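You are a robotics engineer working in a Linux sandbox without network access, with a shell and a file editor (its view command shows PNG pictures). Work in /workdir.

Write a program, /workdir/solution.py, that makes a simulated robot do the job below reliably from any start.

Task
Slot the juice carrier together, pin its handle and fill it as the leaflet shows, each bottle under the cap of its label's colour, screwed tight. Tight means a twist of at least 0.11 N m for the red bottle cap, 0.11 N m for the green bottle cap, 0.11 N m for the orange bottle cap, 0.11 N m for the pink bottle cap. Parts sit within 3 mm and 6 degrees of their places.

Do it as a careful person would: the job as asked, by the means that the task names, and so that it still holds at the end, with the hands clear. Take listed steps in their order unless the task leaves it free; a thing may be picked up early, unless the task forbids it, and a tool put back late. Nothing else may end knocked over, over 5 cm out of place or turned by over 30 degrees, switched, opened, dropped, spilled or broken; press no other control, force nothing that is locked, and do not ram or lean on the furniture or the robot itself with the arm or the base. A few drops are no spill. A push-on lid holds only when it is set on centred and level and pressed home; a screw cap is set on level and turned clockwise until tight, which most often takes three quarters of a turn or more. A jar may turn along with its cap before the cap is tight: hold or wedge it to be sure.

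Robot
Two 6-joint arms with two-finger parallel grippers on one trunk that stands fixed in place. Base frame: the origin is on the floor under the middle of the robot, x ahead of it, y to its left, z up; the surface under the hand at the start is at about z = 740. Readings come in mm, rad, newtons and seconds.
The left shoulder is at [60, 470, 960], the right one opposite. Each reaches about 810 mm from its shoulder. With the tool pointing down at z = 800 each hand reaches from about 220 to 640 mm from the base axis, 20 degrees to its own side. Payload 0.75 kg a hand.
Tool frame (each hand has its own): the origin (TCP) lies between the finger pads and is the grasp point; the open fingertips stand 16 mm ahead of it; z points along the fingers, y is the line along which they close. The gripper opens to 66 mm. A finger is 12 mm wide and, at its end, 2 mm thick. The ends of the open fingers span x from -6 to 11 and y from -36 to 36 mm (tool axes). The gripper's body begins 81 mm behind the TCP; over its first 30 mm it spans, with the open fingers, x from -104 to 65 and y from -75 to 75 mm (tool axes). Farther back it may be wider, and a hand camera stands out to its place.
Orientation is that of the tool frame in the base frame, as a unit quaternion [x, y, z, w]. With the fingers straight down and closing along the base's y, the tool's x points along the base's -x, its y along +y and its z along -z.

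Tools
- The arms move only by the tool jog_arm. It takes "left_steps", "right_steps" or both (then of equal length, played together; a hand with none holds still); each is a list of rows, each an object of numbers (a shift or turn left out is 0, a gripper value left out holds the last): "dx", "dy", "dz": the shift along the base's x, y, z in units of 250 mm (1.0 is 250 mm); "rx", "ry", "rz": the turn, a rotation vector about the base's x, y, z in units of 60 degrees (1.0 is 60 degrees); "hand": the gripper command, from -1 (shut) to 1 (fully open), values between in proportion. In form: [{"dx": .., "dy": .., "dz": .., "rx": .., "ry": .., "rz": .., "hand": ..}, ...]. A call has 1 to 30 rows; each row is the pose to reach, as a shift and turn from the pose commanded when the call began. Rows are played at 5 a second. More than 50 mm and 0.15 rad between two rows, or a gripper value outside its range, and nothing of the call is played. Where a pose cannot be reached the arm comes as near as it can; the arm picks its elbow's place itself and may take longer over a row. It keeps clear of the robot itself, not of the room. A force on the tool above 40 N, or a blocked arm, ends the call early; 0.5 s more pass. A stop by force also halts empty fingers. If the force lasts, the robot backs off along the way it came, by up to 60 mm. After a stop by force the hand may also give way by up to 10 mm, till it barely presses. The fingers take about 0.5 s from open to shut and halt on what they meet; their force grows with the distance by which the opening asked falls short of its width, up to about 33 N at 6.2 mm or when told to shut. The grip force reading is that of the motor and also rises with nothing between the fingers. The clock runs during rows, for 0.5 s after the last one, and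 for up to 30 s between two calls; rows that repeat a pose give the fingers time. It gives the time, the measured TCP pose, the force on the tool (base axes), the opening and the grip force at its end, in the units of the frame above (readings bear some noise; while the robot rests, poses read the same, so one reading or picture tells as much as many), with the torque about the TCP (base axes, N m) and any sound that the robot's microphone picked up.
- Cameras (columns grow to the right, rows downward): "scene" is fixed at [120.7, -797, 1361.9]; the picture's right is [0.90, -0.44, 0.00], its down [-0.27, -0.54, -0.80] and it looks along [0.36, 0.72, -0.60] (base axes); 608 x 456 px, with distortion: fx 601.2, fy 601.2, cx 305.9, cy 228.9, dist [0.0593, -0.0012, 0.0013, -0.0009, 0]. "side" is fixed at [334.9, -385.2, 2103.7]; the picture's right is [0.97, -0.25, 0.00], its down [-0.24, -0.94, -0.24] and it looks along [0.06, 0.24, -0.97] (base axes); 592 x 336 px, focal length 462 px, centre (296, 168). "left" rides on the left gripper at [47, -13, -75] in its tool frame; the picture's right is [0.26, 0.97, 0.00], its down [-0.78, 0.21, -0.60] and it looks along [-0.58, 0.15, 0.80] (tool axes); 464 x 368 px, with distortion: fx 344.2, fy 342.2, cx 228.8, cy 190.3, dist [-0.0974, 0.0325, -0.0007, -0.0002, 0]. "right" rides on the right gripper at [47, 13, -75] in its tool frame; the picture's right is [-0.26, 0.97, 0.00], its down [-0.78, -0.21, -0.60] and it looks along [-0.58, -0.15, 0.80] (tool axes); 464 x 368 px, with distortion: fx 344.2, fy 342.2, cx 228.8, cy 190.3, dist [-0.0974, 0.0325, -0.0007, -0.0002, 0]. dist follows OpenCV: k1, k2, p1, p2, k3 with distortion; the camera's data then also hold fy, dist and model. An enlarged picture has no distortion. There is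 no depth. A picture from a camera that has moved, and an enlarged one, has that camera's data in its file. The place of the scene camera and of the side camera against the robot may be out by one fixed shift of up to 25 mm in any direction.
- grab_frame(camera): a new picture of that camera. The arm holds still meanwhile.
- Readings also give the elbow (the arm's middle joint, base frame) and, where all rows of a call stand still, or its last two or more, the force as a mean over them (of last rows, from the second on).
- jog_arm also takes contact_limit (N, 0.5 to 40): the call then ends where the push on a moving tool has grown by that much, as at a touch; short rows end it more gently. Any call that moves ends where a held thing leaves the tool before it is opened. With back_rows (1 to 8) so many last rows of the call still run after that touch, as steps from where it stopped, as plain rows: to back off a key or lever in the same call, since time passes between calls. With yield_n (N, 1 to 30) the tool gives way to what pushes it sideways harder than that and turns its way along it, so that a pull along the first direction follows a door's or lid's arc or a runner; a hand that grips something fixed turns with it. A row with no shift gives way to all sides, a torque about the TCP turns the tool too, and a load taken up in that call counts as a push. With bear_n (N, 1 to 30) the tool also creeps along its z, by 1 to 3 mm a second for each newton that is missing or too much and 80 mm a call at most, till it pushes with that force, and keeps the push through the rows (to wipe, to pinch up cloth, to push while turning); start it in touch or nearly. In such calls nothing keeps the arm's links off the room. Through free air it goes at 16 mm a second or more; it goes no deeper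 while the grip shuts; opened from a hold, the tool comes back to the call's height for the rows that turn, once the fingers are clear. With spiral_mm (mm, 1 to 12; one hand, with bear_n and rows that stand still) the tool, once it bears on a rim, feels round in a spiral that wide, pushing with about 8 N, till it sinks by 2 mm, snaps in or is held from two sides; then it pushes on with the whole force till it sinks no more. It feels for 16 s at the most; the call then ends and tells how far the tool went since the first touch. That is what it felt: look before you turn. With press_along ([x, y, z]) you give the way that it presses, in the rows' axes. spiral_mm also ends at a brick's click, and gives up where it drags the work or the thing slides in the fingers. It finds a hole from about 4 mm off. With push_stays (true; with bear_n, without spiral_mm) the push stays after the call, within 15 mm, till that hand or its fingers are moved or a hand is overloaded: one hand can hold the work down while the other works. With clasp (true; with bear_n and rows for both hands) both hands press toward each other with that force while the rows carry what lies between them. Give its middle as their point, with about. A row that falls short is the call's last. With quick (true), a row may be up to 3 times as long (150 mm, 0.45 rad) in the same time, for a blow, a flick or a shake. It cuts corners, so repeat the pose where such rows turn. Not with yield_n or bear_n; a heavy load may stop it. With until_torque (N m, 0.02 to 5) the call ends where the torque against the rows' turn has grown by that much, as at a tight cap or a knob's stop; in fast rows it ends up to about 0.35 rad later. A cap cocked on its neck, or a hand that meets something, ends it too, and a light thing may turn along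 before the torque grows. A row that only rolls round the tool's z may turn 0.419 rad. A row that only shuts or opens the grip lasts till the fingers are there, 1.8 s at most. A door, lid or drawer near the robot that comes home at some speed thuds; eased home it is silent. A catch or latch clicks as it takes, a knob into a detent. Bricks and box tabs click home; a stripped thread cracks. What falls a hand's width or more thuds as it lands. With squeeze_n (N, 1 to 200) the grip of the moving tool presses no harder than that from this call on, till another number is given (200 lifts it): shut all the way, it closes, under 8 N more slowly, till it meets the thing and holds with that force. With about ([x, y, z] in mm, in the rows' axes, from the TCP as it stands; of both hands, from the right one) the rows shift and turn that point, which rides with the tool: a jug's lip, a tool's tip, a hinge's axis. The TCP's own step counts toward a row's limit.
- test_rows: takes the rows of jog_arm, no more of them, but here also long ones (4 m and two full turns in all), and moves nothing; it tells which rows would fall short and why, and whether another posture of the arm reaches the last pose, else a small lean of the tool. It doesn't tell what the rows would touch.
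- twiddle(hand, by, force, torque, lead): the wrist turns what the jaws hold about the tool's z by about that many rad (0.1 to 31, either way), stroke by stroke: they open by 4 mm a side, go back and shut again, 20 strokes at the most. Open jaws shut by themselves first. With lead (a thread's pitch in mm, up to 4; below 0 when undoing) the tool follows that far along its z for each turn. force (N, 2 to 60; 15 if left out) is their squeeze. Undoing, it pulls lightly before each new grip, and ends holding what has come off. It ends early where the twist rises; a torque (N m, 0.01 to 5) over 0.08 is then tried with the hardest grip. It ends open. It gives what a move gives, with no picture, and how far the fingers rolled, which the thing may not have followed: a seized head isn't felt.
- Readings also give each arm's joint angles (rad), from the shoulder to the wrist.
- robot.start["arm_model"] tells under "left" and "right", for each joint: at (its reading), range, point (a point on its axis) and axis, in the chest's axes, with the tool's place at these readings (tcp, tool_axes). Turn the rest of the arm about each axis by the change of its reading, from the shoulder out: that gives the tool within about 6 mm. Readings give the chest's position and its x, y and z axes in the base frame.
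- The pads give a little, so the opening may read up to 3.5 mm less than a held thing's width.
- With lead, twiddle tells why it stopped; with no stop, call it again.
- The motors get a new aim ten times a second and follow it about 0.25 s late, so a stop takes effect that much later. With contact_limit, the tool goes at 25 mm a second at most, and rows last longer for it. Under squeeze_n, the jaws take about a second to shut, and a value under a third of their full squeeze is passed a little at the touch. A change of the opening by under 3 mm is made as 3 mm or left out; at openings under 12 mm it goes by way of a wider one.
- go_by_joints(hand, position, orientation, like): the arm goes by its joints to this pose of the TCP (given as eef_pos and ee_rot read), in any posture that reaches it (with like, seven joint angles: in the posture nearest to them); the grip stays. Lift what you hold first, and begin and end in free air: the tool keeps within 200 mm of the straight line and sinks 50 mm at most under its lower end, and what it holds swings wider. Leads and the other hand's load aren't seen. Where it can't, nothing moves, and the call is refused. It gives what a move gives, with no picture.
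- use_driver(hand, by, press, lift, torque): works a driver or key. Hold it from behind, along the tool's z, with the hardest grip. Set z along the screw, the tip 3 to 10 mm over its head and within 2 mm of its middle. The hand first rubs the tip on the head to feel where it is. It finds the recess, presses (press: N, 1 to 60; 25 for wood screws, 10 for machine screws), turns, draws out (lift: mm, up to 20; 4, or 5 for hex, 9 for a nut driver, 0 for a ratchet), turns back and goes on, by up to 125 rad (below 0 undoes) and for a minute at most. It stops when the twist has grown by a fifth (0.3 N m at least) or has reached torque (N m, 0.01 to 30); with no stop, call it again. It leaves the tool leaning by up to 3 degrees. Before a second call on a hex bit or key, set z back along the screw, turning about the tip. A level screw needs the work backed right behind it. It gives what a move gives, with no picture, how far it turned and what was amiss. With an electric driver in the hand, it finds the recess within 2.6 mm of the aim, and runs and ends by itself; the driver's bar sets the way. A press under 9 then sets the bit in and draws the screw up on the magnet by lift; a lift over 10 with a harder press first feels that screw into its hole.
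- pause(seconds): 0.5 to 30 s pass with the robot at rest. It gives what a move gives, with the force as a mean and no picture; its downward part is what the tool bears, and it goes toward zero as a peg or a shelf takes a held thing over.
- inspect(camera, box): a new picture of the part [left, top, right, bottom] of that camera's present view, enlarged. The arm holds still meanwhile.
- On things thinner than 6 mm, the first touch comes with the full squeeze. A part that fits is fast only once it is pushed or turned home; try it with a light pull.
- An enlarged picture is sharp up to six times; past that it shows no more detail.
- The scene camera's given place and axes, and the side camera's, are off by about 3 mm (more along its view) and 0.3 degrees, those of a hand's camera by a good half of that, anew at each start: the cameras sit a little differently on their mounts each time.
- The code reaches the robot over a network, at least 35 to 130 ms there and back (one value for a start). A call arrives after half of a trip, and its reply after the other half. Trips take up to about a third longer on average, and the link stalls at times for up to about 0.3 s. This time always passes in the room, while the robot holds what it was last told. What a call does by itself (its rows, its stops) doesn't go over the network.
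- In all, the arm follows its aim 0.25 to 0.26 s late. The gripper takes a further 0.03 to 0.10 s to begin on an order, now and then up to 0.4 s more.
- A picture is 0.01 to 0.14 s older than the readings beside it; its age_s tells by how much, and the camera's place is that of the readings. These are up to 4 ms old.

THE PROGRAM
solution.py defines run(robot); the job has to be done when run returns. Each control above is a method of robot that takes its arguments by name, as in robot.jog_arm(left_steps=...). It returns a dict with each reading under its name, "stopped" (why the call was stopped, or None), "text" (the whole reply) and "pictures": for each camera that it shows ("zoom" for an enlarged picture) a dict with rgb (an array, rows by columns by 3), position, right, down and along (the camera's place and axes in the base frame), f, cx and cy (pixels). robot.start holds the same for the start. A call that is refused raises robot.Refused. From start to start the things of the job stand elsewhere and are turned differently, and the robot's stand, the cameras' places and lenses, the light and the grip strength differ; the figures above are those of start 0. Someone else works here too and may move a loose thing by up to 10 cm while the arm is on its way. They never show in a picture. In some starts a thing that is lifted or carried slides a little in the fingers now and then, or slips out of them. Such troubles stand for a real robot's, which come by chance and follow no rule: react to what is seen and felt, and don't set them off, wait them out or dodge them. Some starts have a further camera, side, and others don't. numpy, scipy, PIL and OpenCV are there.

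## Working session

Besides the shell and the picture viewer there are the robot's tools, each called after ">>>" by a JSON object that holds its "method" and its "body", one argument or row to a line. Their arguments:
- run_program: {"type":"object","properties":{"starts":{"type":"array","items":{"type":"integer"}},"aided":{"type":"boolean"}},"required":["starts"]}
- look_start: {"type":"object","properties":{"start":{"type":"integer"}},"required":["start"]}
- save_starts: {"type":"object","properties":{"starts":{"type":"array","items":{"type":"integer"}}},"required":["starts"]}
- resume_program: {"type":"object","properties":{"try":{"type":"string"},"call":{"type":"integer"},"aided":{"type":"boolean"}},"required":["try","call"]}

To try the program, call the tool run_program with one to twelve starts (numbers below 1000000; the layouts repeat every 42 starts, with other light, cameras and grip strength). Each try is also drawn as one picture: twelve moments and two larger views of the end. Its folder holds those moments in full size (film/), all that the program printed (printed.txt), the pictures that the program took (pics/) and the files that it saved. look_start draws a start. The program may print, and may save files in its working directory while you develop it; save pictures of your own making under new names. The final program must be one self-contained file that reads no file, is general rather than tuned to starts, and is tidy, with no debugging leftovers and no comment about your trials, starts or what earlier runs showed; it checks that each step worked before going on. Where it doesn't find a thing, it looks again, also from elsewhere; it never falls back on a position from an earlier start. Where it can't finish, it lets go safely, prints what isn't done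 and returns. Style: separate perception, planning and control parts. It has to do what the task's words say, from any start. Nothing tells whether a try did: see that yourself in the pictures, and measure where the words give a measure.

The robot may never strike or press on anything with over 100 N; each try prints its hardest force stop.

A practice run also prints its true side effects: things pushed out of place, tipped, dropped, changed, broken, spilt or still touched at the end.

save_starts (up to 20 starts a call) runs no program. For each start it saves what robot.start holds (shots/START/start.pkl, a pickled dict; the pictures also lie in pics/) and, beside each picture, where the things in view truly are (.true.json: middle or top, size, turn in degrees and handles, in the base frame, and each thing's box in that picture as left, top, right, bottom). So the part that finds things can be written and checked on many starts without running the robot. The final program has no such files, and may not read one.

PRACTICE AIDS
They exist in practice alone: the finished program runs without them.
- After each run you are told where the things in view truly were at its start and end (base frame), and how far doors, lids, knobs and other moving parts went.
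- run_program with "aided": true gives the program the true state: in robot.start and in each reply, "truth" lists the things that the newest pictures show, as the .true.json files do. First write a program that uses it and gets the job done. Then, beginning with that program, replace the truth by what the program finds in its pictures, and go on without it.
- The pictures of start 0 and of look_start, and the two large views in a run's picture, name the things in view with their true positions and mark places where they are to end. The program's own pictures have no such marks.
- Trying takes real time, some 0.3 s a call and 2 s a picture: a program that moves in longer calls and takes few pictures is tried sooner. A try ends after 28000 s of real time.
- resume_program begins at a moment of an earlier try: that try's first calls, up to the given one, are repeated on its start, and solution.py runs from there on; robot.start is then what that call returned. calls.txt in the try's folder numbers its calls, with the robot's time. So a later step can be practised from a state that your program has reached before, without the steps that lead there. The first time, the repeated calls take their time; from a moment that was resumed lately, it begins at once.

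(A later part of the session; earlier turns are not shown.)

```bash
cd /workdir; for s in 21 14; do grep -n "== step 1[789]\|== step 2[0-9]\|TRUE\|wring\|cap at" runs/029_start$s/log.txt | cut -c1-150 | head -75; done
```

```text
327:== step 17 screwing the orange cap on call 942 t 1249.3 real 1163
341:cap at [-0.  -1.2  3.9] 0.96 strokes right 2.41 22.00 40.00
342:  TRUE view | off [-0.2 -1.3] byaw 22.00 0 cap z 853.00 0 yaw 59.00 rel 37.00
345:cap at [ 1.6  1.5 -0.4] 0.63 strokes right 2.70 28.00 45.00
346:  TRUE view | off [-1.3  0.6] byaw -62.00 0 cap z 849.00 0 yaw 177.00 rel -121.00
347:== step 18 tightening the orange cap call 1072 t 1442.3 real 1369
349:cap at [ 1.5  1.5 -0.4] 0.66 strokes right 2.38 22.00 40.00
350:  TRUE view | off [-1.3  0.6] byaw -62.00 0 cap z 849.00 0 yaw 177.00 rel -121.00
354:   wring 841.16 -0.01 0.17 None [ 1.4 -1.9 -0.8] [ 7.5  5.1 20.5]
355:  TRUE top 18.0 842.0 | off [5.2 4.6] byaw -76.00 0 cap z 849.00 0 yaw 154.00 rel -130.00
357:   wring 840.99 -0.08 0.09 None [ 3.8 -3.6 -0.7] [ 7.8  4.1 21.6]
358:  TRUE top 18.0 841.9 | off [5.2 4.6] byaw -85.00 0 cap z 849.00 0 yaw 144.00 rel -131.00
360:   wring 840.90 -0.03 0.18 None [-1.2  1.  -0.8] [ 4.8  4.4 20.3]
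361:  TRUE top 18.0 841.7 | off [ 5.4 -0.4] byaw -115.00 0 cap z 849.00 0 yaw 114.00 rel -131.00
363:   wring 841.08 -0.02 0.14 None [ 2.7 -3.1 -0.5] [ 6.1  4.4 20.8]
364:  TRUE top 18.0 841.6 | off [ 5.4 -0.4] byaw -135.00 0 cap z 849.00 0 yaw 93.00 rel -132.00
365:== step 19 centring the orange bottle call 1135 t 1529.4 real 1458
367:cap at [-3.2  0.2 -0.4] 0.65 strokes right 2.69 28.00 45.00
368:  TRUE view | off [ 5.4 -0.4] byaw -135.00 0 cap z 849.00 0 yaw 93.00 rel -132.00
372:cap at [ 0.1 -0.1 -0.5] 0.36 strokes right 2.53 28.00 45.00
373:  TRUE view | off [ 1.8 -0.3] byaw -136.00 0 cap z 849.00 0 yaw 93.00 rel -131.00
374:== step 20 screwing the pink cap on call 1159 t 1555.9 real 1487
393:cap at [ 2.9 -3.4  3.7] 1.18 strokes right 2.28 22.00 45.00
394:  TRUE view | off [ 0.9 -3.5] byaw -23.00 0
397:cap at [ 4.8 -2.3  0.6] 1.08 strokes right 2.79 28.00 40.00
398:  TRUE view | off [ 2.9 -4.5] byaw -95.00 0
399:== step 21 tightening the pink cap call 1295 t 1761.5 real 1735
401:cap at [ 4.4 -3.7 -0.6] 2.03 strokes right 2.67 28.00 40.00
402:  TRUE view | off [ 2.9 -4.5] byaw -95.00 0
406:   wring 840.82 -0.02 0.29 None [-1.1 -2.5 -1.2] [ 9.3  4.7 24. ]
407:  TRUE top 18.0 842.0 | off [3.8 4.6] byaw -117.00 0
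409:   wring 840.76 0.03 0.38 None [-1.2 -0.4 -0.4] [ 8.6  6.7 24. ]
410:  TRUE top 18.0 841.5 | off [3.8 4.6] byaw -123.00 0
412:   wring 840.88 -0.04 0.26 None [-1.1 -1.1 -0.4] [ 7.9  6.6 23.3]
413:  TRUE top 18.0 841.5 | off [3.8 4.6] byaw -136.00 0
415:   wring 840.87 -0.03 0.26 None [-2.  -0.3 -0.5] [ 8.4  6.7 22.7]
416:  TRUE top 18.0 841.6 | off [4.6 5.2] byaw -149.00 0
417:== step 22 centring the pink bottle call 1353 t 1849.5 real 1823
419:cap at [ 4.4  4.8 -0.5] 1.67 strokes right 1.95 22.00 50.00
420:  TRUE view | off [4.6 5.2] byaw -149.00 0
424:cap at [-0.8 -0.6 -0.5] 2.92 strokes right 1.99 22.00 50.00
425:  TRUE view | off [ 0.  -0.4] byaw -148.00 0
426:== step 23 screwing the red cap on call 1380 t 1880.4 real 1846
438:cap at [-0.1  0.5  3.2] 1.81 strokes right 2.27 28.00 50.00
439:  TRUE view | off [-0.8 -1. ] byaw -57.00 0 cap z 853.00 0 yaw 167.00 rel -136.00
442:cap at [-2.1 -0.9 -1.2] 2.00 strokes right 2.43 28.00 50.00
443:  TRUE view | off [1.7 0.7] byaw -141.00 0 cap z 849.00 0 yaw -78.00 rel 63.00
444:== step 24 tightening the red cap call 1494 t 2056.7 real 2035
446:cap at [-2.3 -0.9 -1.1] 1.71 strokes right 2.30 28.00 50.00
447:  TRUE view | off [1.7 0.7] byaw -141.00 0 cap z 849.00 0 yaw -78.00 rel 63.00
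451:   wring 841.32 0.08 0.34 None [-0.9  1.3 -0.2] [ -7.  -12.9  28. ]
452:  TRUE top 18.0 841.2 | off [2.4 4.9] byaw -160.00 0 cap z 849.00 0 yaw -109.00 rel 51.00
454:   wring 840.94 0.07 0.32 None [-0.1  0.2 -1. ] [-5.6 -9.2 30.9]
455:  TRUE top 18.0 842.0 | off [0.2 4.6] byaw 169.00 0 cap z 849.00 0 yaw -141.00 rel 50.00
457:   wring 841.07 -0.09 0.11 None [ 0.3  0.3 -0.7] [ -6.9 -13.3  28. ]
458:  TRUE top 18.0 841.6 | off [-1.2  4.8] byaw 139.00 0 cap z 848.00 0 yaw -177.00 rel 44.00
460:   wring 841.03 -0.05 0.25 None [ 0.2  0.6 -0.6] [ -6.4 -12.8  28.5]
461:  TRUE top 18.0 841.8 | off [-2.6  5.1] byaw 103.00 0 cap z 848.00 0 yaw 147.00 rel 44.00
462:== step 25 centring the red bottle call 1556 t 2154.7 real 2138
464:cap at [ 4.  -5.3 -1.2] 1.69 strokes right 1.96 22.00 50.00
465:  TRUE view | off [-2.6  5.1] byaw 103.00 0 cap z 848.00 0 yaw 147.00 rel 44.00
469:cap at [-1.2 -3.9  2.8] 1.17 strokes right 2.01 22.00 50.00
470:  TRUE view | off [ 1.4 -0.7] byaw 103.00 0 cap z 848.00 0 yaw 147.00 rel 44.00
474:cap at [ 0.4  4.3 -1.1] 3.49 strokes right 2.10 28.00 60.00
475:  TRUE view | off [ 0.1 -4. ] byaw 102.00 0 cap z 848.00 0 yaw 146.00 rel 44.00
479:cap at [-1.3 -0.5 -1.1] 3.95 strokes right 2.94 28.00 40.00
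480:  TRUE view | off [ 2.3 -0.1] byaw 102.00 0 cap z 848.00 0 yaw 146.00 rel 44.00
481:== step 26 screwing the green cap on call 1622 t 2235.9 real 2202
493:cap at [3.3 3.9 3.5] 1.35 strokes right 2.64 28.00 40.00
494:  TRUE view | off [ 3.3 -5. ] byaw 21.00 0 cap z 853.00 0 yaw -115.00 rel -136.00
497:cap at [ 0.8 -0.6 -1.1] 0.85 strokes right 2.80 28.00 40.00
498:  TRUE view | off [1.  0.3] byaw -64.00 0 cap z 849.00 0 yaw -3.00 rel 61.00
499:== step 27 tightening the green cap call 1751 t 2432.9 real 2406
501:cap at [ 0.8 -0.6 -1. ] 0.88 strokes right 2.36 28.00 50.00
502:  TRUE view | off [1.  0.3] byaw -64.00 0 cap z 849.00 0 yaw -3.00 rel 61.00
341:== step 17 screwing the orange cap on call 991 t 1317.0 real 1190
356:cap at [-2.2  3.1  3.7] 1.03 strokes right 3.08 28.00 35.00
357:  TRUE view | off [2.2 3.5] byaw -30.00 0 cap z 853.00 0 yaw -51.00 rel -21.00
360:cap at [-0.7  5.2 -0.4] 0.82 strokes right 2.34 22.00 50.00
361:  TRUE view | off [0.2 4.6] byaw -106.00 0 cap z 849.00 0 yaw 74.00 rel -180.00
362:== step 18 tightening the orange cap call 1134 t 1533.1 real 1460
364:cap at [-0.8  5.  -0.6] 0.71 strokes right 2.26 22.00 45.00
365:  TRUE view | off [0.2 4.6] byaw -106.00 0 cap z 849.00 0 yaw 74.00 rel -180.00
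369:   wring 839.79 0.05 0.07 None [ 1.7 -4.5 -1.4] [ 8.7  3.9 22.8]
370:  TRUE top 18.0 841.3 | off [3.8 4.6] byaw -114.00 0 cap z 849.00 0 yaw 56.00 rel 170.00
372:   wring 839.82 0.02 -0.05 None [ 2.7 -3.9 -0.8] [10.4  5.3 24.9]
373:  TRUE top 18.0 840.5 | off [4.6 5.2] byaw -122.00 0 cap z 849.00 0 yaw 47.00 rel 169.00
375:   wring 839.73 -0.02 -0.15 None [ 1.9 -4.9 -1. ] [10.6  4.8 24.9]
376:  TRUE top 18.0 840.5 | off [4.1 2.4] byaw -136.00 0 cap z 849.00 0 yaw 33.00 rel 169.00
378:   wring 839.73 -0.01 -0.09 None [ 2.3 -4.4 -0.7] [10.4  5.8 23.1]
379:  TRUE top 18.0 840.4 | off [4.1 2.4] byaw -141.00 0 cap z 849.00 0 yaw 28.00 rel 169.00
381:   wring 839.79 0.01 -0.04 None [ 3.4 -6.8 -0.6] [10.   3.8 22.2]
382:  TRUE top 18.0 840.4 | off [4.1 2.4] byaw -147.00 0 cap z 849.00 0 yaw 22.00 rel 169.00
384:   wring 839.92 0.04 0.09 None [ 2.6 -3.8 -0.7] [10.   4.9 22.9]
385:  TRUE top 18.0 840.5 | off [4.1 2.4] byaw -158.00 0 cap z 849.00 0 yaw 11.00 rel 169.00
387:   wring 839.87 0.01 0.04 None [ 2.1 -4.1 -0.6] [ 9.7  4.8 23. ]
388:  TRUE top 18.0 840.6 | off [3.6 3.3] byaw -179.00 0 cap z 849.00 0 yaw -10.00 rel 169.00
390:   wring 840.07 0.00 -0.04 None [ 2.8 -5.1 -1. ] [ 5.1  1.9 22.8]
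391:  TRUE top 18.0 840.6 | off [4.7 1.6] byaw 170.00 0 cap z 849.00 0 yaw -21.00 rel 169.00
393:   wring 839.89 -0.00 -0.07 None [ 2.5 -4.4 -1. ] [ 9.1  4.3 21.6]
394:  TRUE top 18.0 840.8 | off [5.3 0.8] byaw 158.00 0 cap z 849.00 0 yaw -33.00 rel 169.00
396:   wring 839.92 -0.00 -0.08 None [ 2.4 -5.2 -0.8] [ 8.1  3.5 24.2]
397:  TRUE top 18.0 840.6 | off [4.5 0.2] byaw 151.00 0 cap z 849.00 0 yaw -42.00 rel 167.00
399:   wring 839.82 -0.03 -0.13 None [ 2.8 -4.5 -0.9] [ 9.7  4.1 23.8]
400:  TRUE top 18.0 840.6 | off [4.5 0.2] byaw 146.00 0 cap z 849.00 0 yaw -47.00 rel 167.00
402:   wring 839.97 -0.01 0.00 None [ 1.5 -4.2 -0.8] [10.1  4.2 23.3]
403:  TRUE top 18.0 840.5 | off [3.9 1. ] byaw 125.00 0 cap z 849.00 0 yaw -68.00 rel 167.00
405:   wring 839.89 0.02 0.05 None [ 1.1 -2.  -0.8] [ 9.8  5.7 23.3]
406:  TRUE top 18.0 840.7 | off [4.7 1.6] byaw 94.00 0 cap z 849.00 0 yaw -99.00 rel 167.00
408:   wring 840.00 -0.06 0.08 None [-0.5 -0.  -0.9] [ 8.5  4.9 23.7]
409:  TRUE top 18.0 840.6 | off [ 4.2 -1.2] byaw 76.00 0 cap z 849.00 0 yaw -117.00 rel 167.00
411:   wring 839.89 -0.01 0.02 None [ 0.2 -1.7 -0.7] [ 9.5  5.6 24.1]
412:  TRUE top 18.0 840.7 | off [ 4.6 -3.4] byaw 59.00 0 cap z 849.00 0 yaw -134.00 rel 167.00
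414:   wring 840.21 -0.00 -0.14 None [ 3.7 -4.1 -0.8] [ 8.   3.6 23.7]
415:  TRUE top 18.0 840.6 | off [ 4.6 -3.4] byaw 53.00 0 cap z 849.00 0 yaw -140.00 rel 167.00
419:cap at [-2.4 -3.8 -0.6] 0.84 strokes right 3.33 28.00 35.00
420:  TRUE view | off [ 4.6 -3.4] byaw 53.00 0 cap z 849.00 0 yaw -140.00 rel 167.00
424:   wring 839.97 0.03 0.10 None [ 2.1 -0.7 -2.1] [ 9.8  4.9 19.6]
425:  TRUE top 18.0 842.1 | off [4.1 6. ] byaw 43.00 0 cap z 849.00 0 yaw -150.00 rel 167.00
427:   wring 840.21 0.06 0.11 None [ 1.7 -2.4 -0.6] [ 7.1  1.9 22.6]
428:  TRUE top 18.0 840.7 | off [4.6 5.2] byaw 38.00 0 cap z 849.00 0 yaw -155.00 rel 167.00
430:   wring 840.08 -0.00 -0.12 None [ 2.2 -5.3 -1.2] [ 9.6  3.  22.5]
431:  TRUE top 18.0 840.9 | off [4.6 5.2] byaw 35.00 0 cap z 849.00 0 yaw -158.00 rel 167.00
433:   wring 840.01 -0.04 -0.25 None [ 3.6 -4.7 -0.9] [ 9.4  4.  24.7]
434:  TRUE top 18.0 840.8 | off [4.1 6. ] byaw 28.00 0 cap z 849.00 0 yaw -165.00 rel 167.00
436:   wring 839.91 -0.00 -0.09 None [ 3.9 -6.7 -0.8] [10.8  2.8 23.3]
437:  TRUE top 18.0 840.7 | off [4.6 5.2] byaw 25.00 0 cap z 849.00 0 yaw -168.00 rel 167.00
439:   wring 840.15 0.06 -0.15 None [ 3.5 -5.4 -0.7] [10.   3.2 23.7]
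440:  TRUE top 18.0 840.6 | off [4.6 5.2] byaw 20.00 0 cap z 849.00 0 yaw -173.00 rel 167.00
442:   wring 839.99 -0.01 -0.10 None [ 2.8 -5.1 -1.1] [10.   3.6 24. ]
443:  TRUE top 18.0 840.8 | off [4.6 5.2] byaw 15.00 0 cap z 849.00 0 yaw -178.00 rel 167.00
445:   wring 840.01 -0.02 -0.13 None [ 3.7 -4.6 -0.9] [ 9.9  3.9 24. ]
446:  TRUE top 18.0 840.7 | off [4.6 5.2] byaw 13.00 0 cap z 849.00 0 yaw 180.00 rel 167.00
448:   wring 839.74 0.02 -0.07 None [ 4.1 -6.  -0.8] [ 8.7  3.  22.9]
449:  TRUE top 18.0 840.7 | off [4.6 5.2] byaw 10.00 0 cap z 849.00 0 yaw 177.00 rel 167.00
451:   wring 839.88 0.02 -0.05 None [ 6.4 -5.4 -0.5] [10.4  3.3 25.6]
452:  TRUE top 18.0 840.4 | off [4.6 5.2] byaw 9.00 0 cap z 849.00 0 yaw 176.00 rel 167.00
454:   wring 839.94 0.03 -0.06 None [ 4.1 -7.2 -0.9] [10.6  3.4 24.3]
455:  TRUE top 18.0 840.6 | off [3.  4.1] byaw 5.00 0 cap z 849.00 0 yaw 172.00 rel 167.00
457:   wring 840.00 -0.02 -0.10 None [ 3.3 -6.1 -0.9] [ 9.8  2.8 25.7]
458:  TRUE top 18.0 840.6 | off [3.  4.1] byaw 2.00 0 cap z 849.00 0 yaw 169.00 rel 167.00
460:   wring 839.97 0.02 -0.07 None [ 2.2 -4.5 -1. ] [ 9.1  3.5 23.4]
461:  TRUE top 18.0 840.7 | off [3.  4.1] byaw -3.00 0 cap z 849.00 0 yaw 165.00 rel 168.00
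463:   wring 839.98 0.01 -0.08 None [ 2.6 -5.7 -1.2] [ 8.   1.8 24.5]
464:  TRUE top 18.0 840.7 | off [3.6 3.3] byaw -6.00 0 cap z 849.00 0 yaw 161.00 rel 167.00
466:   wring 840.01 -0.00 -0.14 None [ 2.8 -5.  -1. ] [ 7.9  3.4 21.5]
467:  TRUE top 18.0 840.7 | off [3.6 3.3] byaw -12.00 0 cap z 849.00 0 yaw 155.00 rel 167.00
469:   wring 840.09 -0.02 -0.13 None [ 2.9 -6.  -0.8] [10.1  3.7 23. ]
470:  TRUE top 18.0 840.7 | off [4.1 2.7] byaw -15.00 0 cap z 849.00 0 yaw 152.00 rel 167.00
474:cap at [-3.7  3.5 -0.7] 1.35 strokes right 2.36 22.00 45.00
```

```bash
cd /workdir; for f in exp/cap[1-7].py; do echo "#### $f"; cat $f | cut -c1-220 | head -48; done; ls runs | head -60 | tr '\n' ' '
```

```text
#### exp/cap1.py
def tr(name):
    t=[v for k,v in DEV['truth'].items() if name in k];return t[0] if t else None
def experiment(job):
    sc=job.scene;bottle,cap=sc.first('bottle','orange'),sc.first('cap','orange')
    plan=plan_strokes(sc,job.chains,bottle,cap);note(plan.side,plan.cost,plan.start/DEG,plan.sweep/DEG,lean_of(plan.grip@DOWN)/DEG)
    arm=job.arms[plan.side];axis=cap.T[:3,3].copy()
    tool=lambda yaw: flat(*axis[:2],yaw,axis[2])@plan.grip
    job.hover(arm,tool(plan.start)@shift(0,0,-APPROACH),42)
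    seen=job.sight(arm,cap);axis=seen[:3,3].copy();print(tr('orange bottle cap'))
    job.close_in(arm,tool(plan.start))
    def state(tag):
        r=job.link.readings;s=arm.side;C=arm.T@inv(plan.grip)
        note('  ',tag,'yaw',wrap(yaw_of(C)-plan.start)/DEG,C[:3,3]-axis,'F',np.array(r[s+'_ft_force']),'M',' '.join('%.2f'%m for m in r[s+'_moment']),'Mtool %.3f'%(np.array(r[s+'_moment'])@arm.T[:3,2]),'w',arm.width)
    for k in range(20):
        P=10 if k<12 else 15 if k<16 else 20
        arm.grip(0)
        arm.follow([arm.target]*2,False,-Z*P)
        if k%3==0 or k>9: state('pressed')
        st=job.swing(arm,axis,plan.grip,plan.start,plan.start-plan.sweep,free=False,push=-Z*P,until_torque=.25)
        state('turned')
        arm.follow([arm.target]*2,False)
        arm.grip(CAP_OPENING)
        job.swing(arm,axis,plan.grip,yaw_of(arm.T@inv(plan.grip)) if st else plan.start-plan.sweep,plan.start if not st else yaw_of(arm.T@inv(plan.grip))+wrap(plan.start-yaw_of(arm.T@inv(plan.grip))))
        views=[job.eyes.snap(arm.side)];c,b=tr('orange bottle cap'),tr('orange juice')
        fit=Fit(cap.shape,pose(np.eye(3),axis),spread([2,2,1],[1,1,0]));align(views,[fit],sc.solids([cap,bottle]),3)
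        dump(job,'cap',views,[fit],[pose(np.eye(3),axis)])
        note(k,P,st,'cap',c['centre'],c['yaw'],'bottle',b['centre'],b['yaw'],'rel',wrap(c['yaw']-b['yaw'],360))
        axis[2]=max(axis[2]-.33,bottle.T[2,3]+CAP_SET-4)
        arm.settle(tool(plan.start),.8,2)
#### exp/cap2.py
def tr(name):
    t=[v for k,v in DEV['truth'].items() if name in k];return t[0] if t else None
def experiment(job):
    sc=job.scene;bottle,cap=sc.first('bottle','orange'),sc.first('cap','orange')
    plan=plan_strokes(sc,job.chains,bottle,cap)
    arm=job.arms[plan.side];axis=cap.T[:3,3].copy()
    tool=lambda yaw: flat(*axis[:2],yaw,axis[2])@plan.grip
    job.hover(arm,tool(plan.start)@shift(0,0,-APPROACH),42)
    seen=job.sight(arm,cap);axis=seen[:3,3].copy()
    job.close_in(arm,tool(plan.start))
    def truth(tag):
        job.eyes.snap(arm.side);c,b,f=tr('orange bottle cap'),tr('orange juice'),tr('floor')
        note(tag,'cap',c['centre'],c['yaw'],'bottle',b['centre'],b['yaw'],b['tilt'],'rel',wrap(c['yaw']-b['yaw'],360),f['centre'],f['yaw'])
    for k in range(12):
        arm.grip(0)
        st=job.swing(arm,axis,plan.grip,plan.start,plan.start-plan.sweep,free=False,push=-Z*8,until_torque=.08)
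        y=plan.start+wrap(yaw_of(arm.T@inv(plan.grip))-plan.start)
        arm.follow([arm.target]*2,False)
        arm.grip(CAP_OPENING)
        job.swing(arm,axis,plan.grip,y,plan.start)
        truth('%d %s'%(k,st))
        axis[2]-=.33
    job.plan,job.axis=plan,axis;save(job,50)
    mid=plan.start-plan.sweep/2;inward=unit((sc.carrier.T[:3,3]-axis)*[1,1,0])
    for P,F in((3,0),(10,0),(8,4),(8,7),(8,10)):
        for th in (.03,.05,.08,.11,.14,.18,.22):
            arm.glide(tool(mid+10*DEG));arm.settle(tool(mid+10*DEG),.8,2)
            arm.grip(0);push=-Z*P+inward*F;at=axis+inward*(6 if F else 0)
            arm.follow(arm.chain.solve(np.array([flat(*at[:2],mid+10*DEG,at[2])@plan.grip]*3)),False,push)
            ys=np.linspace(mid+10*DEG,mid-12*DEG,10)
            st=arm.follow(arm.chain.solve(np.array([flat(*at[:2],y,at[2])@plan.grip for y in ys])),False,push,exact=True,until_torque=th)
            r=job.link.readings;C=arm.T@inv(plan.grip);y=mid+wrap(yaw_of(C)-mid)
            note('  ',P,F,th,bool(st),(y-mid)/DEG,C[:3,3]-axis,np.array(r[arm.side+'_ft_force']),'Mtool %.3f'%(np.array(r[arm.side+'_moment'])@arm.T[:3,2]))
            arm.glide(tool(y),3,free=False);arm.grip(CAP_OPENING)
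            truth('     ')
            if not st: break
#### exp/cap3.py
def tr(name):
    t=[v for k,v in DEV['truth'].items() if name in k];return t[0] if t else None
def experiment(job):
    sc=job.scene;bottle,cap=sc.first('bottle','orange'),sc.first('cap','orange')
    plan=job.plan;arm=job.arms[plan.side];C=sc.carrier.T;place=CELLS['orange'];cell=C@place
    h=job.axis[2]-cell[2,3];grip=cap_grip(16,int(plan.grip[1,1]<0));note('h',h,wrap(plan.start-yaw_of(cell))/DEG)
    outy=C[:3,1]*np.sign(place[1,3]);outx=C[:3,0]*np.sign(place[0,3])
    def truth(tag):
        job.eyes.snap(arm.side);c,b,f=tr('orange bottle cap'),tr('orange juice'),tr('floor')
        note(tag,'cap',c['centre'],c['yaw'],'bottle',b['centre'],b['yaw'],b['tilt'],'rel',wrap(c['yaw']-b['yaw'],360),f['centre'][:2],f['yaw'])
    def tool(d,a,yaw):
        p=cell[:3,3]+25*Z
        return shift(p)@spin(np.cross(Z,d)*a*DEG)@shift(-p)@cell@flat(0,0,yaw*DEG,h)@grip
    def mt():
        ms=[np.array(job.link.readings[arm.side+'_moment'])@arm.T[:3,2]]
        for _ in range(2): ms.append(np.array(job.link.call('pause',seconds=.5)[arm.side+'_moment'])@arm.T[:3,2])
        return ' '.join('%.3f'%m for m in ms)
    for name,d,a,F,P in(('y',outy,9,4,5),('d',unit(outx+outy),12.7,3,5),('d',unit(outx+outy),12.7,6,5),('x',outx,9,5,5)):
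        note('==',name,F,P)
        arm.glide(tool(d,0,-14));arm.settle(tool(d,0,-14),.8,2);arm.grip(0);push=F*d-P*Z
        arm.follow(arm.chain.solve(np.array([tool(d,a*s,-14) for s in(.25,.5,.75,1)])),False,-P*Z)
        arm.follow([arm.target]*2,False,push)
        note('  miss',arm.miss(tool(d,a,-14))@d,untwist(inv(tool(d,a,-14))@arm.T));truth('  wedged')
        arm.follow(arm.chain.solve(np.array([tool(d,a,y) for y in np.linspace(-14,14,8)])),False,push,exact=True);truth('  back '+mt())
        for y in np.arange(10,-27,-4):
            arm.follow(arm.chain.solve(np.array([tool(d,a,y+2),tool(d,a,y)])),False,push,exact=True)
            truth('  %d %s %s'%(y,mt(),fmt(untwist(inv(tool(d,a,y))@arm.T))))
        arm.follow(arm.chain.solve(np.array([tool(d,a*s,y) for s in(1,.75,.5,.25,0,0)])),False);arm.grip(CAP_OPENING);truth('  end')
#### exp/cap4.py
def tr(name):
    t=[v for k,v in DEV['truth'].items() if name in k];return t[0] if t else None
def experiment(job):
    sc=job.scene;bottle,cap=sc.first('bottle','orange'),sc.first('cap','orange')
    plan=job.plan;arm=job.arms[plan.side];C=sc.carrier.T;place=CELLS['orange'];cell=C@place
    h=job.axis[2]-cell[2,3];grip=cap_grip(0,int(plan.grip[1,1]<0))
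    def truth(tag):
        job.eyes.snap(arm.side);c,b,f=tr('orange bottle cap'),tr('orange juice'),tr('floor')
        note(tag,'cap',c['centre'],c['yaw'],'bottle',b['centre'],b['yaw'],b['tilt'],'rel',wrap(c['yaw']-b['yaw'],360),f['centre'][:2],f['yaw'])
    tool=lambda yaw,up=0,out=2: cell@shift(-out,0,0)@flat(0,0,yaw*DEG,h+up)@grip
    ys=np.arange(-40,41,4);room=clearance(gripper(36),np.array([tool(y) for y in ys]),sc.fixed([bottle,cap]));note(ys,room)
    ok=ys[room>1.5];hi,lo=ok.max(),ok.min();note(hi,lo)
    mid=(hi+lo)/2;hi,lo=min(hi,mid+12),max(lo,mid-12)
    first=shift(*(job.axis-cell[:3,3])*[1,1,0])@tool(mid,0,0)
    arm.glide(first,4);arm.settle(first);arm.grip(0);arm.glide(tool(mid),2);arm.settle(tool(mid));arm.grip(36)
    def stroke(a,b,P,n,up=1.5):
        arm.glide(tool(a,up),20);arm.settle(tool(a,up),.8,2);arm.grip(0);out=[]
        arm.follow([arm.target]*2,False,-P*Z)
        for y in np.linspace(a,b,n+1)[1:]:
            arm.follow(arm.chain.solve(np.array([tool(y,up)])),False,-P*Z,exact=True)
            r=job.link.readings;sent=NOMINAL[arm.side].solve(arm.sent)
            out.append('%.3f/%.1f'%(np.array(r[arm.side+'_moment'])@arm.T[:3,2],1000*(sent[5]-arm.q[5])))
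        z=arm.miss(tool(y,up))[2];f=np.array(r[arm.side+'_ft_force'])
        arm.follow([arm.target]*2,False);arm.grip(36)
        truth(' '.join(out)+' z %.1f %s'%(z,f))
    for P in (0,8,12,16,20,26):
        note('==',P)
        for _ in range(2): stroke(lo,hi,8,4)
        for _ in range(5): stroke(hi,lo,P,6)
#### exp/cap5.py
def tr(name):
    t=[v for k,v in DEV['truth'].items() if name in k];return t[0] if t else None
def experiment(job):
    sc=job.scene;bottle,cap=sc.first('bottle','orange'),sc.first('cap','orange')
    plan=job.plan;arm=job.arms[plan.side];axis=job.axis.copy();mid=plan.start-plan.sweep/2
    def truth(tag):
        job.eyes.snap(arm.side);c,b=tr('orange bottle cap'),tr('orange juice')
        note(tag,'cap',c['centre'],c['yaw'],'bottle',b['centre'],b['yaw'],b['tilt'],'rel',wrap(c['yaw']-b['yaw'],360))
    T=flat(*axis[:2],mid,axis[2])@plan.grip
    arm.glide(T);arm.settle(T);arm.grip(0)
    arm.glide(shift(0,0,75)@T,4,free=False)
    spot=np.array([450.,-330,axis[2]-DECK]);U=shift(spot-axis)@T
    arm.glide(shift(0,0,91)@U,12);arm.glide(shift(0,0,10)@U,8);arm.settle(shift(0,0,10)@U);arm.glide(shift(0,0,-1)@U,2,free=False);arm.grip(40)
    truth('down')
    grip=cap_grip(0,0);tool=lambda yaw,up=0: flat(*spot[:2],yaw*DEG,spot[2]+up)@grip
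    ys=np.arange(-180,180,5);q=arm.chain.solve(np.array([tool(y) for y in ys]));y0=ys[np.nanargmin(np.abs(q[:,5]))];note('y0',y0,mid/DEG)
    arm.glide(shift(0,0,40)@U,6);arm.travel([arm.chain.solve(tool(y0,40))],30)
    cap.T=flat(*spot[:2],0,spot[2]);seen=job.sight(arm,cap);note(seen[:3,3],spot);spot[:]=seen[:3,3]
    job.close_in(arm,tool(y0,1))
    def turn(a,b,P,step,measure):
        n=int(round(abs(b-a)/step));out=[]
        arm.grip(0);arm.follow([arm.target]*2,False,-P*Z)
        yy=np.linspace(a,b,n+1)[1:]
        if not measure: arm.follow(arm.chain.solve(np.array([tool(y,1) for y in yy])),False,-P*Z,exact=True)
        else:
            for y in yy:
                arm.follow(arm.chain.solve(np.array([tool(y+step/2,1),tool(y,1)])),False,-P*Z,exact=True)
                r=job.link.readings;sent=NOMINAL[arm.side].solve(arm.sent)
                out.append((np.array(r[arm.side+'_moment'])@arm.T[:3,2],1000*(sent[5]-arm.q[5]),r[arm.side+'_ft_force'][2]))
            out=np.array(out);note('  M',(out[:,0]*1000).round().astype(int));note('  lag',out[:,1]);note('  Fz',out[:,2].mean(),'M loose %.3f tight %.3f'%(out[1:11,0].mean(),out[-11:,0].mean()),'lag',out[1:11,1].mean(),
        z=arm.miss(tool(b,1));truth('   held z %s'%z)
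        arm.follow([arm.target]*2,False);arm.grip(40);truth('   free')
    def swing(a,b):
        arm.glide(tool(a,1));arm.follow(arm.chain.solve(np.array([tool(y,1) for y in np.linspace(a,b,int(abs(b-a)/8)+2)])));arm.settle(tool(b,1))
    for P in (3,6,9,12):
        note('==',P)
        turn(y0,y0+100,8,8,False);swing(y0+100,y0+110);turn(y0+110,y0-106,P,8,True);swing(y0-106,y0)
    job.spot=spot;job.y0=y0;save(job,51)
#### exp/cap6.py
def tr(name):
    t=[v for k,v in DEV['truth'].items() if name in k];return t[0] if t else None
def experiment(job):
    sc=job.scene;bottle,cap=sc.first('bottle','orange'),sc.first('cap','orange')
    plan=job.plan;arm=job.arms[plan.side];C=sc.carrier.T.copy();place=CELLS['orange'];cell=C@place
    h=job.axis[2]-cell[2,3];flip=int(plan.grip[1,1]<0);grip=cap_grip(16,flip)
    outy=C[:3,1]*np.sign(place[1,3]);outx=C[:3,0]*np.sign(place[0,3]);f0=[]
    def truth(tag):
        job.eyes.snap(arm.side);c,b,f=tr('orange bottle cap'),tr('orange juice'),tr('floor')
        note(tag,'cap',c['centre'],c['yaw'],'bottle',b['centre'],b['yaw'],b['tilt'],'rel',wrap(c['yaw']-b['yaw'],360),f['centre'],f['yaw'],'w',arm.width)
        return np.array(b['centre']),np.array(f['centre'])
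    def tool(d,a,yaw):
        p=cell[:3,3]+25*Z
        return shift(p)@spin(np.cross(Z,d)*a*DEG)@shift(-p)@cell@flat(0,0,yaw*DEG,h)@grip
    def mt():
        sent=NOMINAL[arm.side].solve(arm.sent)
        return '%d/%.0f'%(1000*np.array(job.link.readings[arm.side+'_moment'])@arm.T[:3,2],1000*(sent[5]-arm.q[5]))
    b0,f0=truth('start');c0=cell.copy()
    for name,d,a,F,P in(('x',outx,9,10,5),('x',outx,14,6,5),('x',outx,14,10,5),('x',outx,18,6,5),('x',outx,14,14,7),('d',unit(outx+outy),17,10,5),('y',outy,14,10,5)):
        note('==',name,a,F,P)
        arm.glide(tool(d,0,-14));arm.settle(tool(d,0,-14),.8,2);arm.grip(0);push=F*d-P*Z
        p=cell[:3,3]+25*Z
        def cocked(yaw,s=1):
            base=min(a*s,8.6 if name!='d' else 12);T=tool(d,base,yaw);c=(T@inv(grip))@[0,0,8,1]
            return shift(c[:3])@spin(np.cross(Z,d)*(a*s-base)*DEG)@shift(-c[:3])@T
        arm.follow(arm.chain.solve(np.array([cocked(-14,s) for s in(.25,.5,.75,1)])),False,-P*Z)
        arm.follow([arm.target]*2,False,push)
        note('  miss',arm.miss(cocked(-14))@d,untwist(inv(cocked(-14))@arm.T));truth('  wedged')
        arm.follow(arm.chain.solve(np.array([cocked(y) for y in np.linspace(-14,14,8)])),False,push,exact=True);truth('  back '+mt())
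        out=[]
        for y in np.arange(9,-32,-5):
            arm.follow(arm.chain.solve(np.array([cocked(y+2.5),cocked(y)])),False,push,exact=True);out.append(mt())
        b,f=truth('  '+' '.join(out)+' z %.1f'%arm.miss(cocked(y))[2])
        cell[:2,3]=c0[:2,3]+(f-f0)[:2]
        arm.follow(arm.chain.solve(np.array([cocked(y,s) for s in(1,.75,.5,.25,0,0)])),False);arm.grip(CAP_OPENING);truth('  end')
    # top press
    for P in (20,28):
        note('== top',P);b,f=truth('');g=grip_at((0,0,15),10,flip,0)
        top=lambda yaw,up=0: shift(*(b-cell[:3,3])[:2],0)@cell@flat(0,0,yaw*DEG,h+up)@g
        arm.glide(top(-14,12),4);arm.grip(22);arm.settle(top(-14,12));arm.glide(top(-14,-1),2,free=False)
        arm.follow([arm.target]*2,False,-Z*P);truth('  pressed')
        for ys in (np.linspace(-14,20,8),np.linspace(20,-25,10)):
            st=arm.follow(arm.chain.solve(np.array([top(y,-1) for y in ys])),False,-Z*P,exact=True);truth('  turned %s %s %s'%(st,mt(),job.link.readings[arm.side+'_ft_force']))
        arm.glide(top(-14,12),4,free=False)
#### exp/cap7.py
def tr(name):
    t=[v for k,v in DEV['truth'].items() if name in k];return t[0] if t else None
def experiment(job):
    sc=job.scene;bottle,cap=sc.first('bottle','orange'),sc.first('cap','orange')
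    plan=job.plan;arm=job.arms[plan.side];C=sc.carrier.T.copy();place=CELLS['orange'];cell=C@place
    flip=int(plan.grip[1,1]<0)
    def truth(tag):
        job.eyes.snap(arm.side);c,b,f=tr('orange bottle cap'),tr('orange juice'),tr('floor')
        note(tag,'| cap',c['centre'],c['yaw'],'b',b['centre'][:2],b['yaw'],b['tilt'],'rel',wrap(c['yaw']-b['yaw'],360),f['centre'][:2])
        return np.array(b['centre'])
    def mt():
        sent=NOMINAL[arm.side].solve(arm.sent);r=job.link.readings
        return '%d/%.0f F%s'%(1000*np.array(r[arm.side+'_moment'])@arm.T[:3,2],1000*(sent[5]-arm.q[5]),np.array(r[arm.side+'_ft_force']).round())
    axis=job.axis.copy();axis[2]+=14;b0=truth('start');off=axis[:2]-b0[:2];y0=yaw_of(cell)
    arm.glide(shift(0,0,25)@arm.T,4);arm.grip(22)
    def stroke(tilt,roll,a,b,P,th=None):
        g=spin(X*roll*DEG)@grip_at((3,0,0),tilt,flip,0)
        top=lambda yaw,up=0: flat(*axis[:2],y0+yaw*DEG,axis[2]+up)@g
        arm.glide(top(a,6),20);arm.glide(top(a,4),20);arm.settle(top(a,4),.8,2,Z);arm.glide(top(a,1),2)
        q=arm.chain.solve(top(a,1));st=arm.follow([q]*6,False,np.outer([.2,.4,.6,.8,1,1],-Z*P));m0=mt()
        if st: note('press stop',st[:60])
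        st=arm.follow(arm.chain.solve(np.array([top(y,1) for y in np.linspace(a,b,int(abs(b-a)/3)+1)[1:]])),False,-Z*P,exact=True,**({'until_torque':th} if th else {}))
        y=wrap(yaw_of(arm.T@inv(g))-y0)/DEG;m1=mt();ms=arm.miss(top(y))
        arm.glide(top(y,5),3,free=False)
        c=truth('%s %s %s P%d to %.0f %s | %s | %s %s'%(tilt,roll,th,P,y,st and st[:46],m0,m1,ms))
        axis[:2]=c[:2]+off
    for k in range(3): stroke(12,0,-18,18,18)
    for k in range(5): stroke(12,0,18,-18,18,.15)
    for tilt,roll,P,th in((12,1.5,18,.15),(12,-1.5,18,.15),(22,0,18,.15),(22,1.5,18,.15),(22,-1.5,18,.15),(30,0,18,.15),(12,0,14,.15),(12,0,22,.2)):
        note('==');stroke(12,0,-18,18,22)
        for k in range(3): stroke(tilt,roll,18,-18,P,th)
003_start0 004_start0 005_start11 006_start11 007_start11 008_start11 009_start11 010_start11 011_start11 012_start0 012_start1 012_start11 012_start14 012_start17 012_start21 012_start24 012_start27 012_start28 012_start31 012_start4 012_start8 013_start0 014_start0 014_start11 015_start0 016_start0 016_start11 016_start21 017_start0 017_start11 017_start21 017_start4 018_start0 019_start0 020_start21 021_start21 022_start21 023_start21 024_start21 025_start21 026_start21 027_start21 028_start21 029_start1 029_start14 029_start21 029_start24 029_start28 029_start31 
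```

```bash
cd /workdir; for r in 020 021 022 023 024 025 026; do echo "## $r"; grep -c . runs/${r}_start21/log.txt; done; cat runs/024_start21/log.txt | cut -c1-260 | head -70
```

```text
## 020
## 021
30
## 022
61
## 023
50
## 024
37
## 025
57
## 026
1
down cap [450.0, -330.0, 832.0] -122.00 bottle [450.0, -330.0, 788.0] -10.00 0 rel -112.00
y0 20 -212.50
#78 c953 sight orange cap right+scene+side m0.91/140 [-1.4 0.0 -1.2 | -0.1 -1.2 0.0] sd [0.2 0.2 0.6] colour 1
[ 448.6 -330.   826. ] [ 450.  -330.   827.1]
close_in miss [ 0.2  0.1 -0.3]
== 3
   held z [-0.  -0.8  0.4] cap [449.0, -330.0, 832.0] -23.00 bottle [449.0, -330.0, 788.0] -8.00 0 rel -15.00
   free cap [449.0, -330.0, 833.0] -22.00 bottle [449.0, -330.0, 788.0] -8.00 0 rel -14.00
  M [  10  -49   10   -9   30   20    9   21   21   11  -51   21   10  -49  -69 -140   48  -10   59   11   19   30   10   30   21  -11  -51]
  lag [ 5.3  7.2  6.9 10.6  4.9  7.8  9.   9.3  5.7 11.7 12.4  8.7  4.9 12.8 17.5 16.9  8.8  8.8  4.5  6.9  7.1  6.2  9.6  8.5  7.7  9.6 10.3]
  Fz 5.50 M loose 0.001 tight 0.014 lag 8.55 8.00
   held z [-0.1 -1.1  0.6] cap [449.0, -331.0, 832.0] 122.00 bottle [449.0, -332.0, 788.0] -124.00 0 rel -114.00
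   free cap [449.0, -332.0, 832.0] 122.00 bottle [449.0, -332.0, 788.0] -124.00 0 rel -114.00
== 6
   held z [-1.9  0.6 -0.5] cap [447.0, -330.0, 832.0] -138.00 bottle [447.0, -330.0, 788.0] -24.00 0 rel -114.00
   free cap [448.0, -330.0, 832.0] -137.00 bottle [448.0, -330.0, 788.0] -23.00 0 rel -114.00
  M [ -99 -123  -58  -57  -92  -61  -51  -20  -21  -31    0 -120  -61  -70  -71  -29  -60 -109  -28 -102 -132  -60  -79 -101 -101  -61 -142]
  lag [11.9 10.9 10.3  8.8  8.2  7.8 11.1 14.3 15.3 16.3 12.5 22.3 18.2 15.3 15.3 17.9 15.2 18.3 12.3 13.5 11.6 11.1 16.3 12.9 12.6 18.1 14.9]
  Fz 8.60 M loose -0.051 tight -0.089 lag 11.56 14.26
   held z [-1.3 -1.4  0.1] cap [448.0, -332.0, 832.0] 8.00 bottle [448.0, -332.0, 788.0] 126.00 0 rel -118.00
   free cap [448.0, -332.0, 832.0] 8.00 bottle [448.0, -332.0, 788.0] 126.00 0 rel -118.00
== 9
   held z [-1.9 -3.  -1.5] cap [448.0, -334.0, 832.0] 107.00 bottle [448.0, -334.0, 788.0] -135.00 0 rel -118.00
   free cap [447.0, -333.0, 832.0] 108.00 bottle [447.0, -333.0, 788.0] -134.00 0 rel -118.00
  M [ -60 -150 -160 -100 -100 -100  -70  -70 -160 -170 -110 -120 -120 -180 -210 -210 -180 -180 -110 -120 -179 -130  -91 -131 -191 -140 -111]
  lag [15.4 20.6 20.4 19.2 21.3 14.8 21.2 13.9 16.6 14.6 20.4 21.3 16.1 20.2 18.5 21.1 10.4 21.1 12.3 11.8 19.9 14.2 14.2 17.8 15.7 16.9 15.9]
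  Fz 11.91 M loose -0.119 tight -0.142 lag 18.30 15.47
   held z [-2.4  1.8 -1.5] cap [447.0, -327.0, 832.0] -109.00 bottle [447.0, -327.0, 788.0] 12.00 0 rel -121.00
   free cap [447.0, -331.0, 832.0] -109.00 bottle [447.0, -331.0, 788.0] 11.00 0 rel -120.00
== 12
   held z [-2.  -0.8 -1.8] cap [449.0, -333.0, 832.0] -10.00 bottle [449.0, -333.0, 788.0] 111.00 0 rel -121.00
   free cap [448.0, -333.0, 832.0] -9.00 bottle [448.0, -333.0, 788.0] 112.00 0 rel -121.00
  M [ -19  -69 -129  -70 -140 -110  -70 -150 -208 -100 -100 -149 -160 -160 -170 -141 -180 -140  -90 -180 -150 -180  -22 -179 -151  -60   26]
  lag [ 9.6 18.7 21.9 19.8 20.  21.7 22.7 16.9 20.1 21.  19.  21.3 19.3 22.1 19.8 22.1 20.3 19.  14.2 16.3 19.6 22.6 14.1 25.6 21.2 16.  12.4]
  Fz 12.95 M loose -0.115 tight -0.119 lag 20.19 18.30
   held z [-5.3  1.  -4.6] cap [444.0, -327.0, 832.0] 145.00 bottle [444.0, -327.0, 788.0] -94.00 0 rel -121.00
   free cap [445.0, -329.0, 832.0] 145.00 bottle [445.0, -329.0, 788.0] -94.00 0 rel -121.00grep: runs/020_start21/log.txt: No such file or directory
```

```bash
cd /workdir; cat runs/025_start21/log.txt | cut -c1-220 | head -70; cat runs/026_start21/log.txt | cut -c1-260 | head -60
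```

```text
start cap [398.0, -124.0, 849.0] -122.00 bottle [398.0, -124.0, 805.0] -10.00 0 rel -112.00 [362.0, -132.0, 762.0] -124.00 w 37.40
== x 9 10 5
  miss 4.81 [-0.2 -4.6 -2.5 | 0.9 -0.1 0.3]
  wedged cap [407.0, -112.0, 850.0] -123.00 bottle [403.0, -118.0, 807.0] -11.00 10 rel -112.00 [362.0, -132.0, 762.0] -124.00 w 29.20
  back 121/-14 cap [410.0, -114.0, 850.0] -95.00 bottle [406.0, -119.0, 807.0] 2.00 9 rel -97.00 [363.0, -132.0, 762.0] -124.00 w 29.20
  5/5 -16/6 14/3 -7/5 -9/5 -25/7 -54/2 7/5 -54/12 z 1.8 cap [407.0, -112.0, 850.0] -139.00 bottle [402.0, -117.0, 807.0] -24.00 9 rel -115.00 [363.0, -131.0, 762.0] -124.00 w 29.20
  end cap [399.0, -125.0, 849.0] -139.00 bottle [399.0, -125.0, 805.0] -24.00 0 rel -115.00 [363.0, -131.0, 762.0] -124.00 w 37.00
== x 14 6 5
  miss 3.73 [-1.6 -3.1 -1.1 | 0.8 -0.1 -0.1]
  wedged cap [407.0, -112.0, 850.0] -140.00 bottle [402.0, -119.0, 807.0] -25.00 12 rel -115.00 [363.0, -131.0, 762.0] -124.00 w 29.40
  back 70/-10 cap [411.0, -113.0, 850.0] -113.00 bottle [406.0, -121.0, 807.0] 2.00 12 rel -115.00 [363.0, -131.0, 762.0] -124.00 w 29.40
  -22/8 -23/9 -18/9 -20/10 -73/9 -46/8 -93/14 -78/17 -62/16 z 0.7 cap [408.0, -112.0, 850.0] -157.00 bottle [403.0, -120.0, 807.0] -41.00 13 rel -116.00 [363.0, -131.0, 762.0] -124.00 w 29.40
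  end cap [402.0, -124.0, 849.0] -158.00 bottle [402.0, -124.0, 805.0] -42.00 0 rel -116.00 [363.0, -131.0, 762.0] -124.00 w 37.20
== x 14 10 5
  miss 5.69 [-1.6 -5.1 -1.7 | 1.0 -0.4 0.4]
  wedged cap [410.0, -112.0, 850.0] -158.00 bottle [404.0, -120.0, 807.0] -42.00 13 rel -116.00 [363.0, -131.0, 762.0] -124.00 w 29.20
  back 201/-21 cap [412.0, -113.0, 850.0] -130.00 bottle [406.0, -121.0, 807.0] -15.00 13 rel -115.00 [363.0, -131.0, 762.0] -124.00 w 29.20
  60/3 31/2 18/3 -14/5 -22/3 38/6 38/2 -57/10 -77/16 z 0.7 cap [410.0, -111.0, 850.0] -174.00 bottle [403.0, -118.0, 807.0] -58.00 12 rel -116.00 [363.0, -131.0, 762.0] -124.00 w 29.20
  end cap [400.0, -125.0, 849.0] -173.00 bottle [400.0, -125.0, 805.0] -58.00 0 rel -115.00 [363.0, -131.0, 762.0] -124.00 w 37.00
== x 18 6 5
  miss 4.71 [-2.5 -3.8 -1.2 | 1.0 -0.2 -0.7]
  wedged cap [408.0, -112.0, 850.0] -175.00 bottle [402.0, -120.0, 807.0] -58.00 13 rel -117.00 [363.0, -131.0, 762.0] -124.00 w 29.20
  back 72/-2 cap [412.0, -113.0, 850.0] -147.00 bottle [406.0, -121.0, 807.0] -42.00 14 rel -105.00 [363.0, -131.0, 762.0] -124.00 w 29.20
  -23/16 -99/16 -55/15 -72/13 -131/9 -134/14 -60/15 -113/17 -121/21 z 0.6 cap [408.0, -112.0, 850.0] 169.00 bottle [403.0, -120.0, 807.0] -79.00 13 rel -112.00 [363.0, -131.0, 762.0] -124.00 w 29.20
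  end cap [403.0, -123.0, 849.0] 168.00 bottle [403.0, -123.0, 805.0] -82.00 0 rel -110.00 [363.0, -131.0, 762.0] -124.00 w 37.20
== x 14 14 7
  miss 6.42 [-1.0 -6.4 0.4 | 1.2 -0.7 0.7]
  wedged cap [411.0, -112.0, 850.0] 164.00 bottle [406.0, -119.0, 807.0] -85.00 12 rel -111.00 [363.0, -131.0, 762.0] -124.00 w 29.40
  back 184/-16 cap [413.0, -111.0, 850.0] -170.00 bottle [407.0, -119.0, 807.0] -81.00 13 rel -89.00 [363.0, -131.0, 762.0] -124.00 w 29.20
  97/-6 80/-3 35/-2 0/5 40/3 5/2 -8/4 -40/8 -22/12 z -2.4 cap [412.0, -111.0, 850.0] 146.00 bottle [406.0, -119.0, 807.0] -102.00 13 rel -112.00 [363.0, -131.0, 762.0] -124.00 w 29.20
  end cap [400.0, -123.0, 849.0] 146.00 bottle [400.0, -123.0, 805.0] -103.00 0 rel -111.00 [363.0, -131.0, 762.0] -124.00 w 37.00
== d 17 10 5
  miss 5.41 [1.6 -3.7 -3.8 | 1.0 0.0 0.6]
  wedged cap [419.0, -120.0, 850.0] 145.00 bottle [407.0, -122.0, 807.0] -102.00 16 rel -113.00 [363.0, -131.0, 762.0] -124.00 w 29.40
  back 123/-8 cap [420.0, -119.0, 850.0] 174.00 bottle [408.0, -122.0, 807.0] -102.00 16 rel -84.00 [363.0, -131.0, 762.0] -124.00 w 29.40
  3/7 -12/6 23/5 9/6 -9/5 -19/3 -82/9 -72/12 -19/9 z 1.3 cap [420.0, -119.0, 850.0] 129.00 bottle [407.0, -121.0, 808.0] -113.00 17 rel -118.00 [363.0, -131.0, 762.0] -124.00 w 29.40
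  end cap [400.0, -124.0, 849.0] 130.00 bottle [400.0, -124.0, 805.0] -114.00 0 rel -116.00 [363.0, -131.0, 762.0] -124.00 w 37.20
== y 14 10 5
  miss -0.07 [-1.2 -1.8 -0.9 | 0.0 0.2 -0.7]
  wedged cap [410.0, -128.0, 850.0] 131.00 bottle [405.0, -126.0, 806.0] -112.00 7 rel -117.00 [363.0, -131.0, 762.0] -124.00 w 29.00
  back 203/-19 cap [410.0, -130.0, 850.0] 159.00 bottle [405.0, -127.0, 806.0] -104.00 7 rel -97.00 [363.0, -131.0, 762.0] -124.00 w 29.00
  -64/10 -39/9 -111/10 -116/16 -181/24 -162/19 -181/21 -196/16 -125/15 z 1.7 cap [412.0, -129.0, 850.0] 115.00 bottle [405.0, -126.0, 807.0] -131.00 10 rel -114.00 [363.0, -131.0, 762.0] -124.00 w 29.00
  end cap [400.0, -129.0, 849.0] 113.00 bottle [400.0, -129.0, 805.0] -134.00 0 rel -113.00 [363.0, -131.0, 762.0] -124.00 w 36.80
== top 20
 cap [400.0, -129.0, 849.0] 113.00 bottle [400.0, -129.0, 805.0] -134.00 0 rel -113.00 [363.0, -131.0, 762.0] -124.00 w 36.80
   !c1088 jog_arm stopped in row 2 (right hand): the force on the tool passed its limit at 40 N (the readings are from after the stop); the commanded pose is now the measured one ['stopped in row 2 (right hand): the forc
  pressed cap [401.0, -129.0, 849.0] 113.00 bottle [401.0, -129.0, 805.0] -134.00 0 rel -113.00 [363.0, -131.0, 762.0] -124.00 w 21.80
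  turned None 66/-1 [-11.3, -10.1, 31.1] cap [401.0, -129.0, 849.0] 146.00 bottle [401.0, -129.0, 805.0] -133.00 0 rel -81.00 [363.0, -131.0, 762.0] -124.00 w 21.80
  turned None -236/19 [9.5, 6.7, 26.3] cap [400.0, -130.0, 848.0] 102.00 bottle [400.0, -129.0, 805.0] -134.00 0 rel -124.00 [363.0, -131.0, 762.0] -124.00 w 21.80
== top 28
 cap [400.0, -129.0, 849.0] 102.00 bottle [400.0, -129.0, 805.0] -134.00 0 rel -124.00 [363.0, -131.0, 762.0] -124.00 w 21.80
   !c1101 jog_arm stopped in row 3 (right hand): the force on the tool passed its limit at 54 N (the readings are from after the stop); the commanded pose is now the measured one ['stopped in row 3 (right hand): the forc
  pressed cap [402.0, -129.0, 849.0] 102.00 bottle [401.0, -129.0, 805.0] -134.00 1 rel -124.00 [363.0, -131.0, 762.0] -124.00 w 21.60
   !c1103 jog_arm stopped in row 4 (right hand): the force on the tool passed its limit at 40 N (the readings are from after the stop); the commanded pose is now the measured one ['stopped in row 4 (right hand): the forc
  turned stopped in row 4 (right hand): the force on the tool passed its limit at 40 N (the readings are from after the stop); the commanded pose is now the measured one -79/0 [2.9, 1.7, 2.5] cap [403.0, -128.0, 849.0] 1
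   !c1105 jog_arm stopped in row 7 (right hand): the force on the tool passed its limit at 40 N (the readings are from after the stop); the commanded pose is now the measured one ['stopped in row 7 (right hand): the forc
  turned stopped in row 7 (right hand): the force on the tool passed its limit at 40 N (the readings are from after the stop); the commanded pose is now the measured one -59/-0 [5.1, 3.8, 5.2] cap [402.0, -129.0, 849.0] 
start | cap [398.0, -124.0, 849.0] -122.00 b [398.0, -124.0] -10.00 0 rel -112.00 [362.0, -132.0]
```

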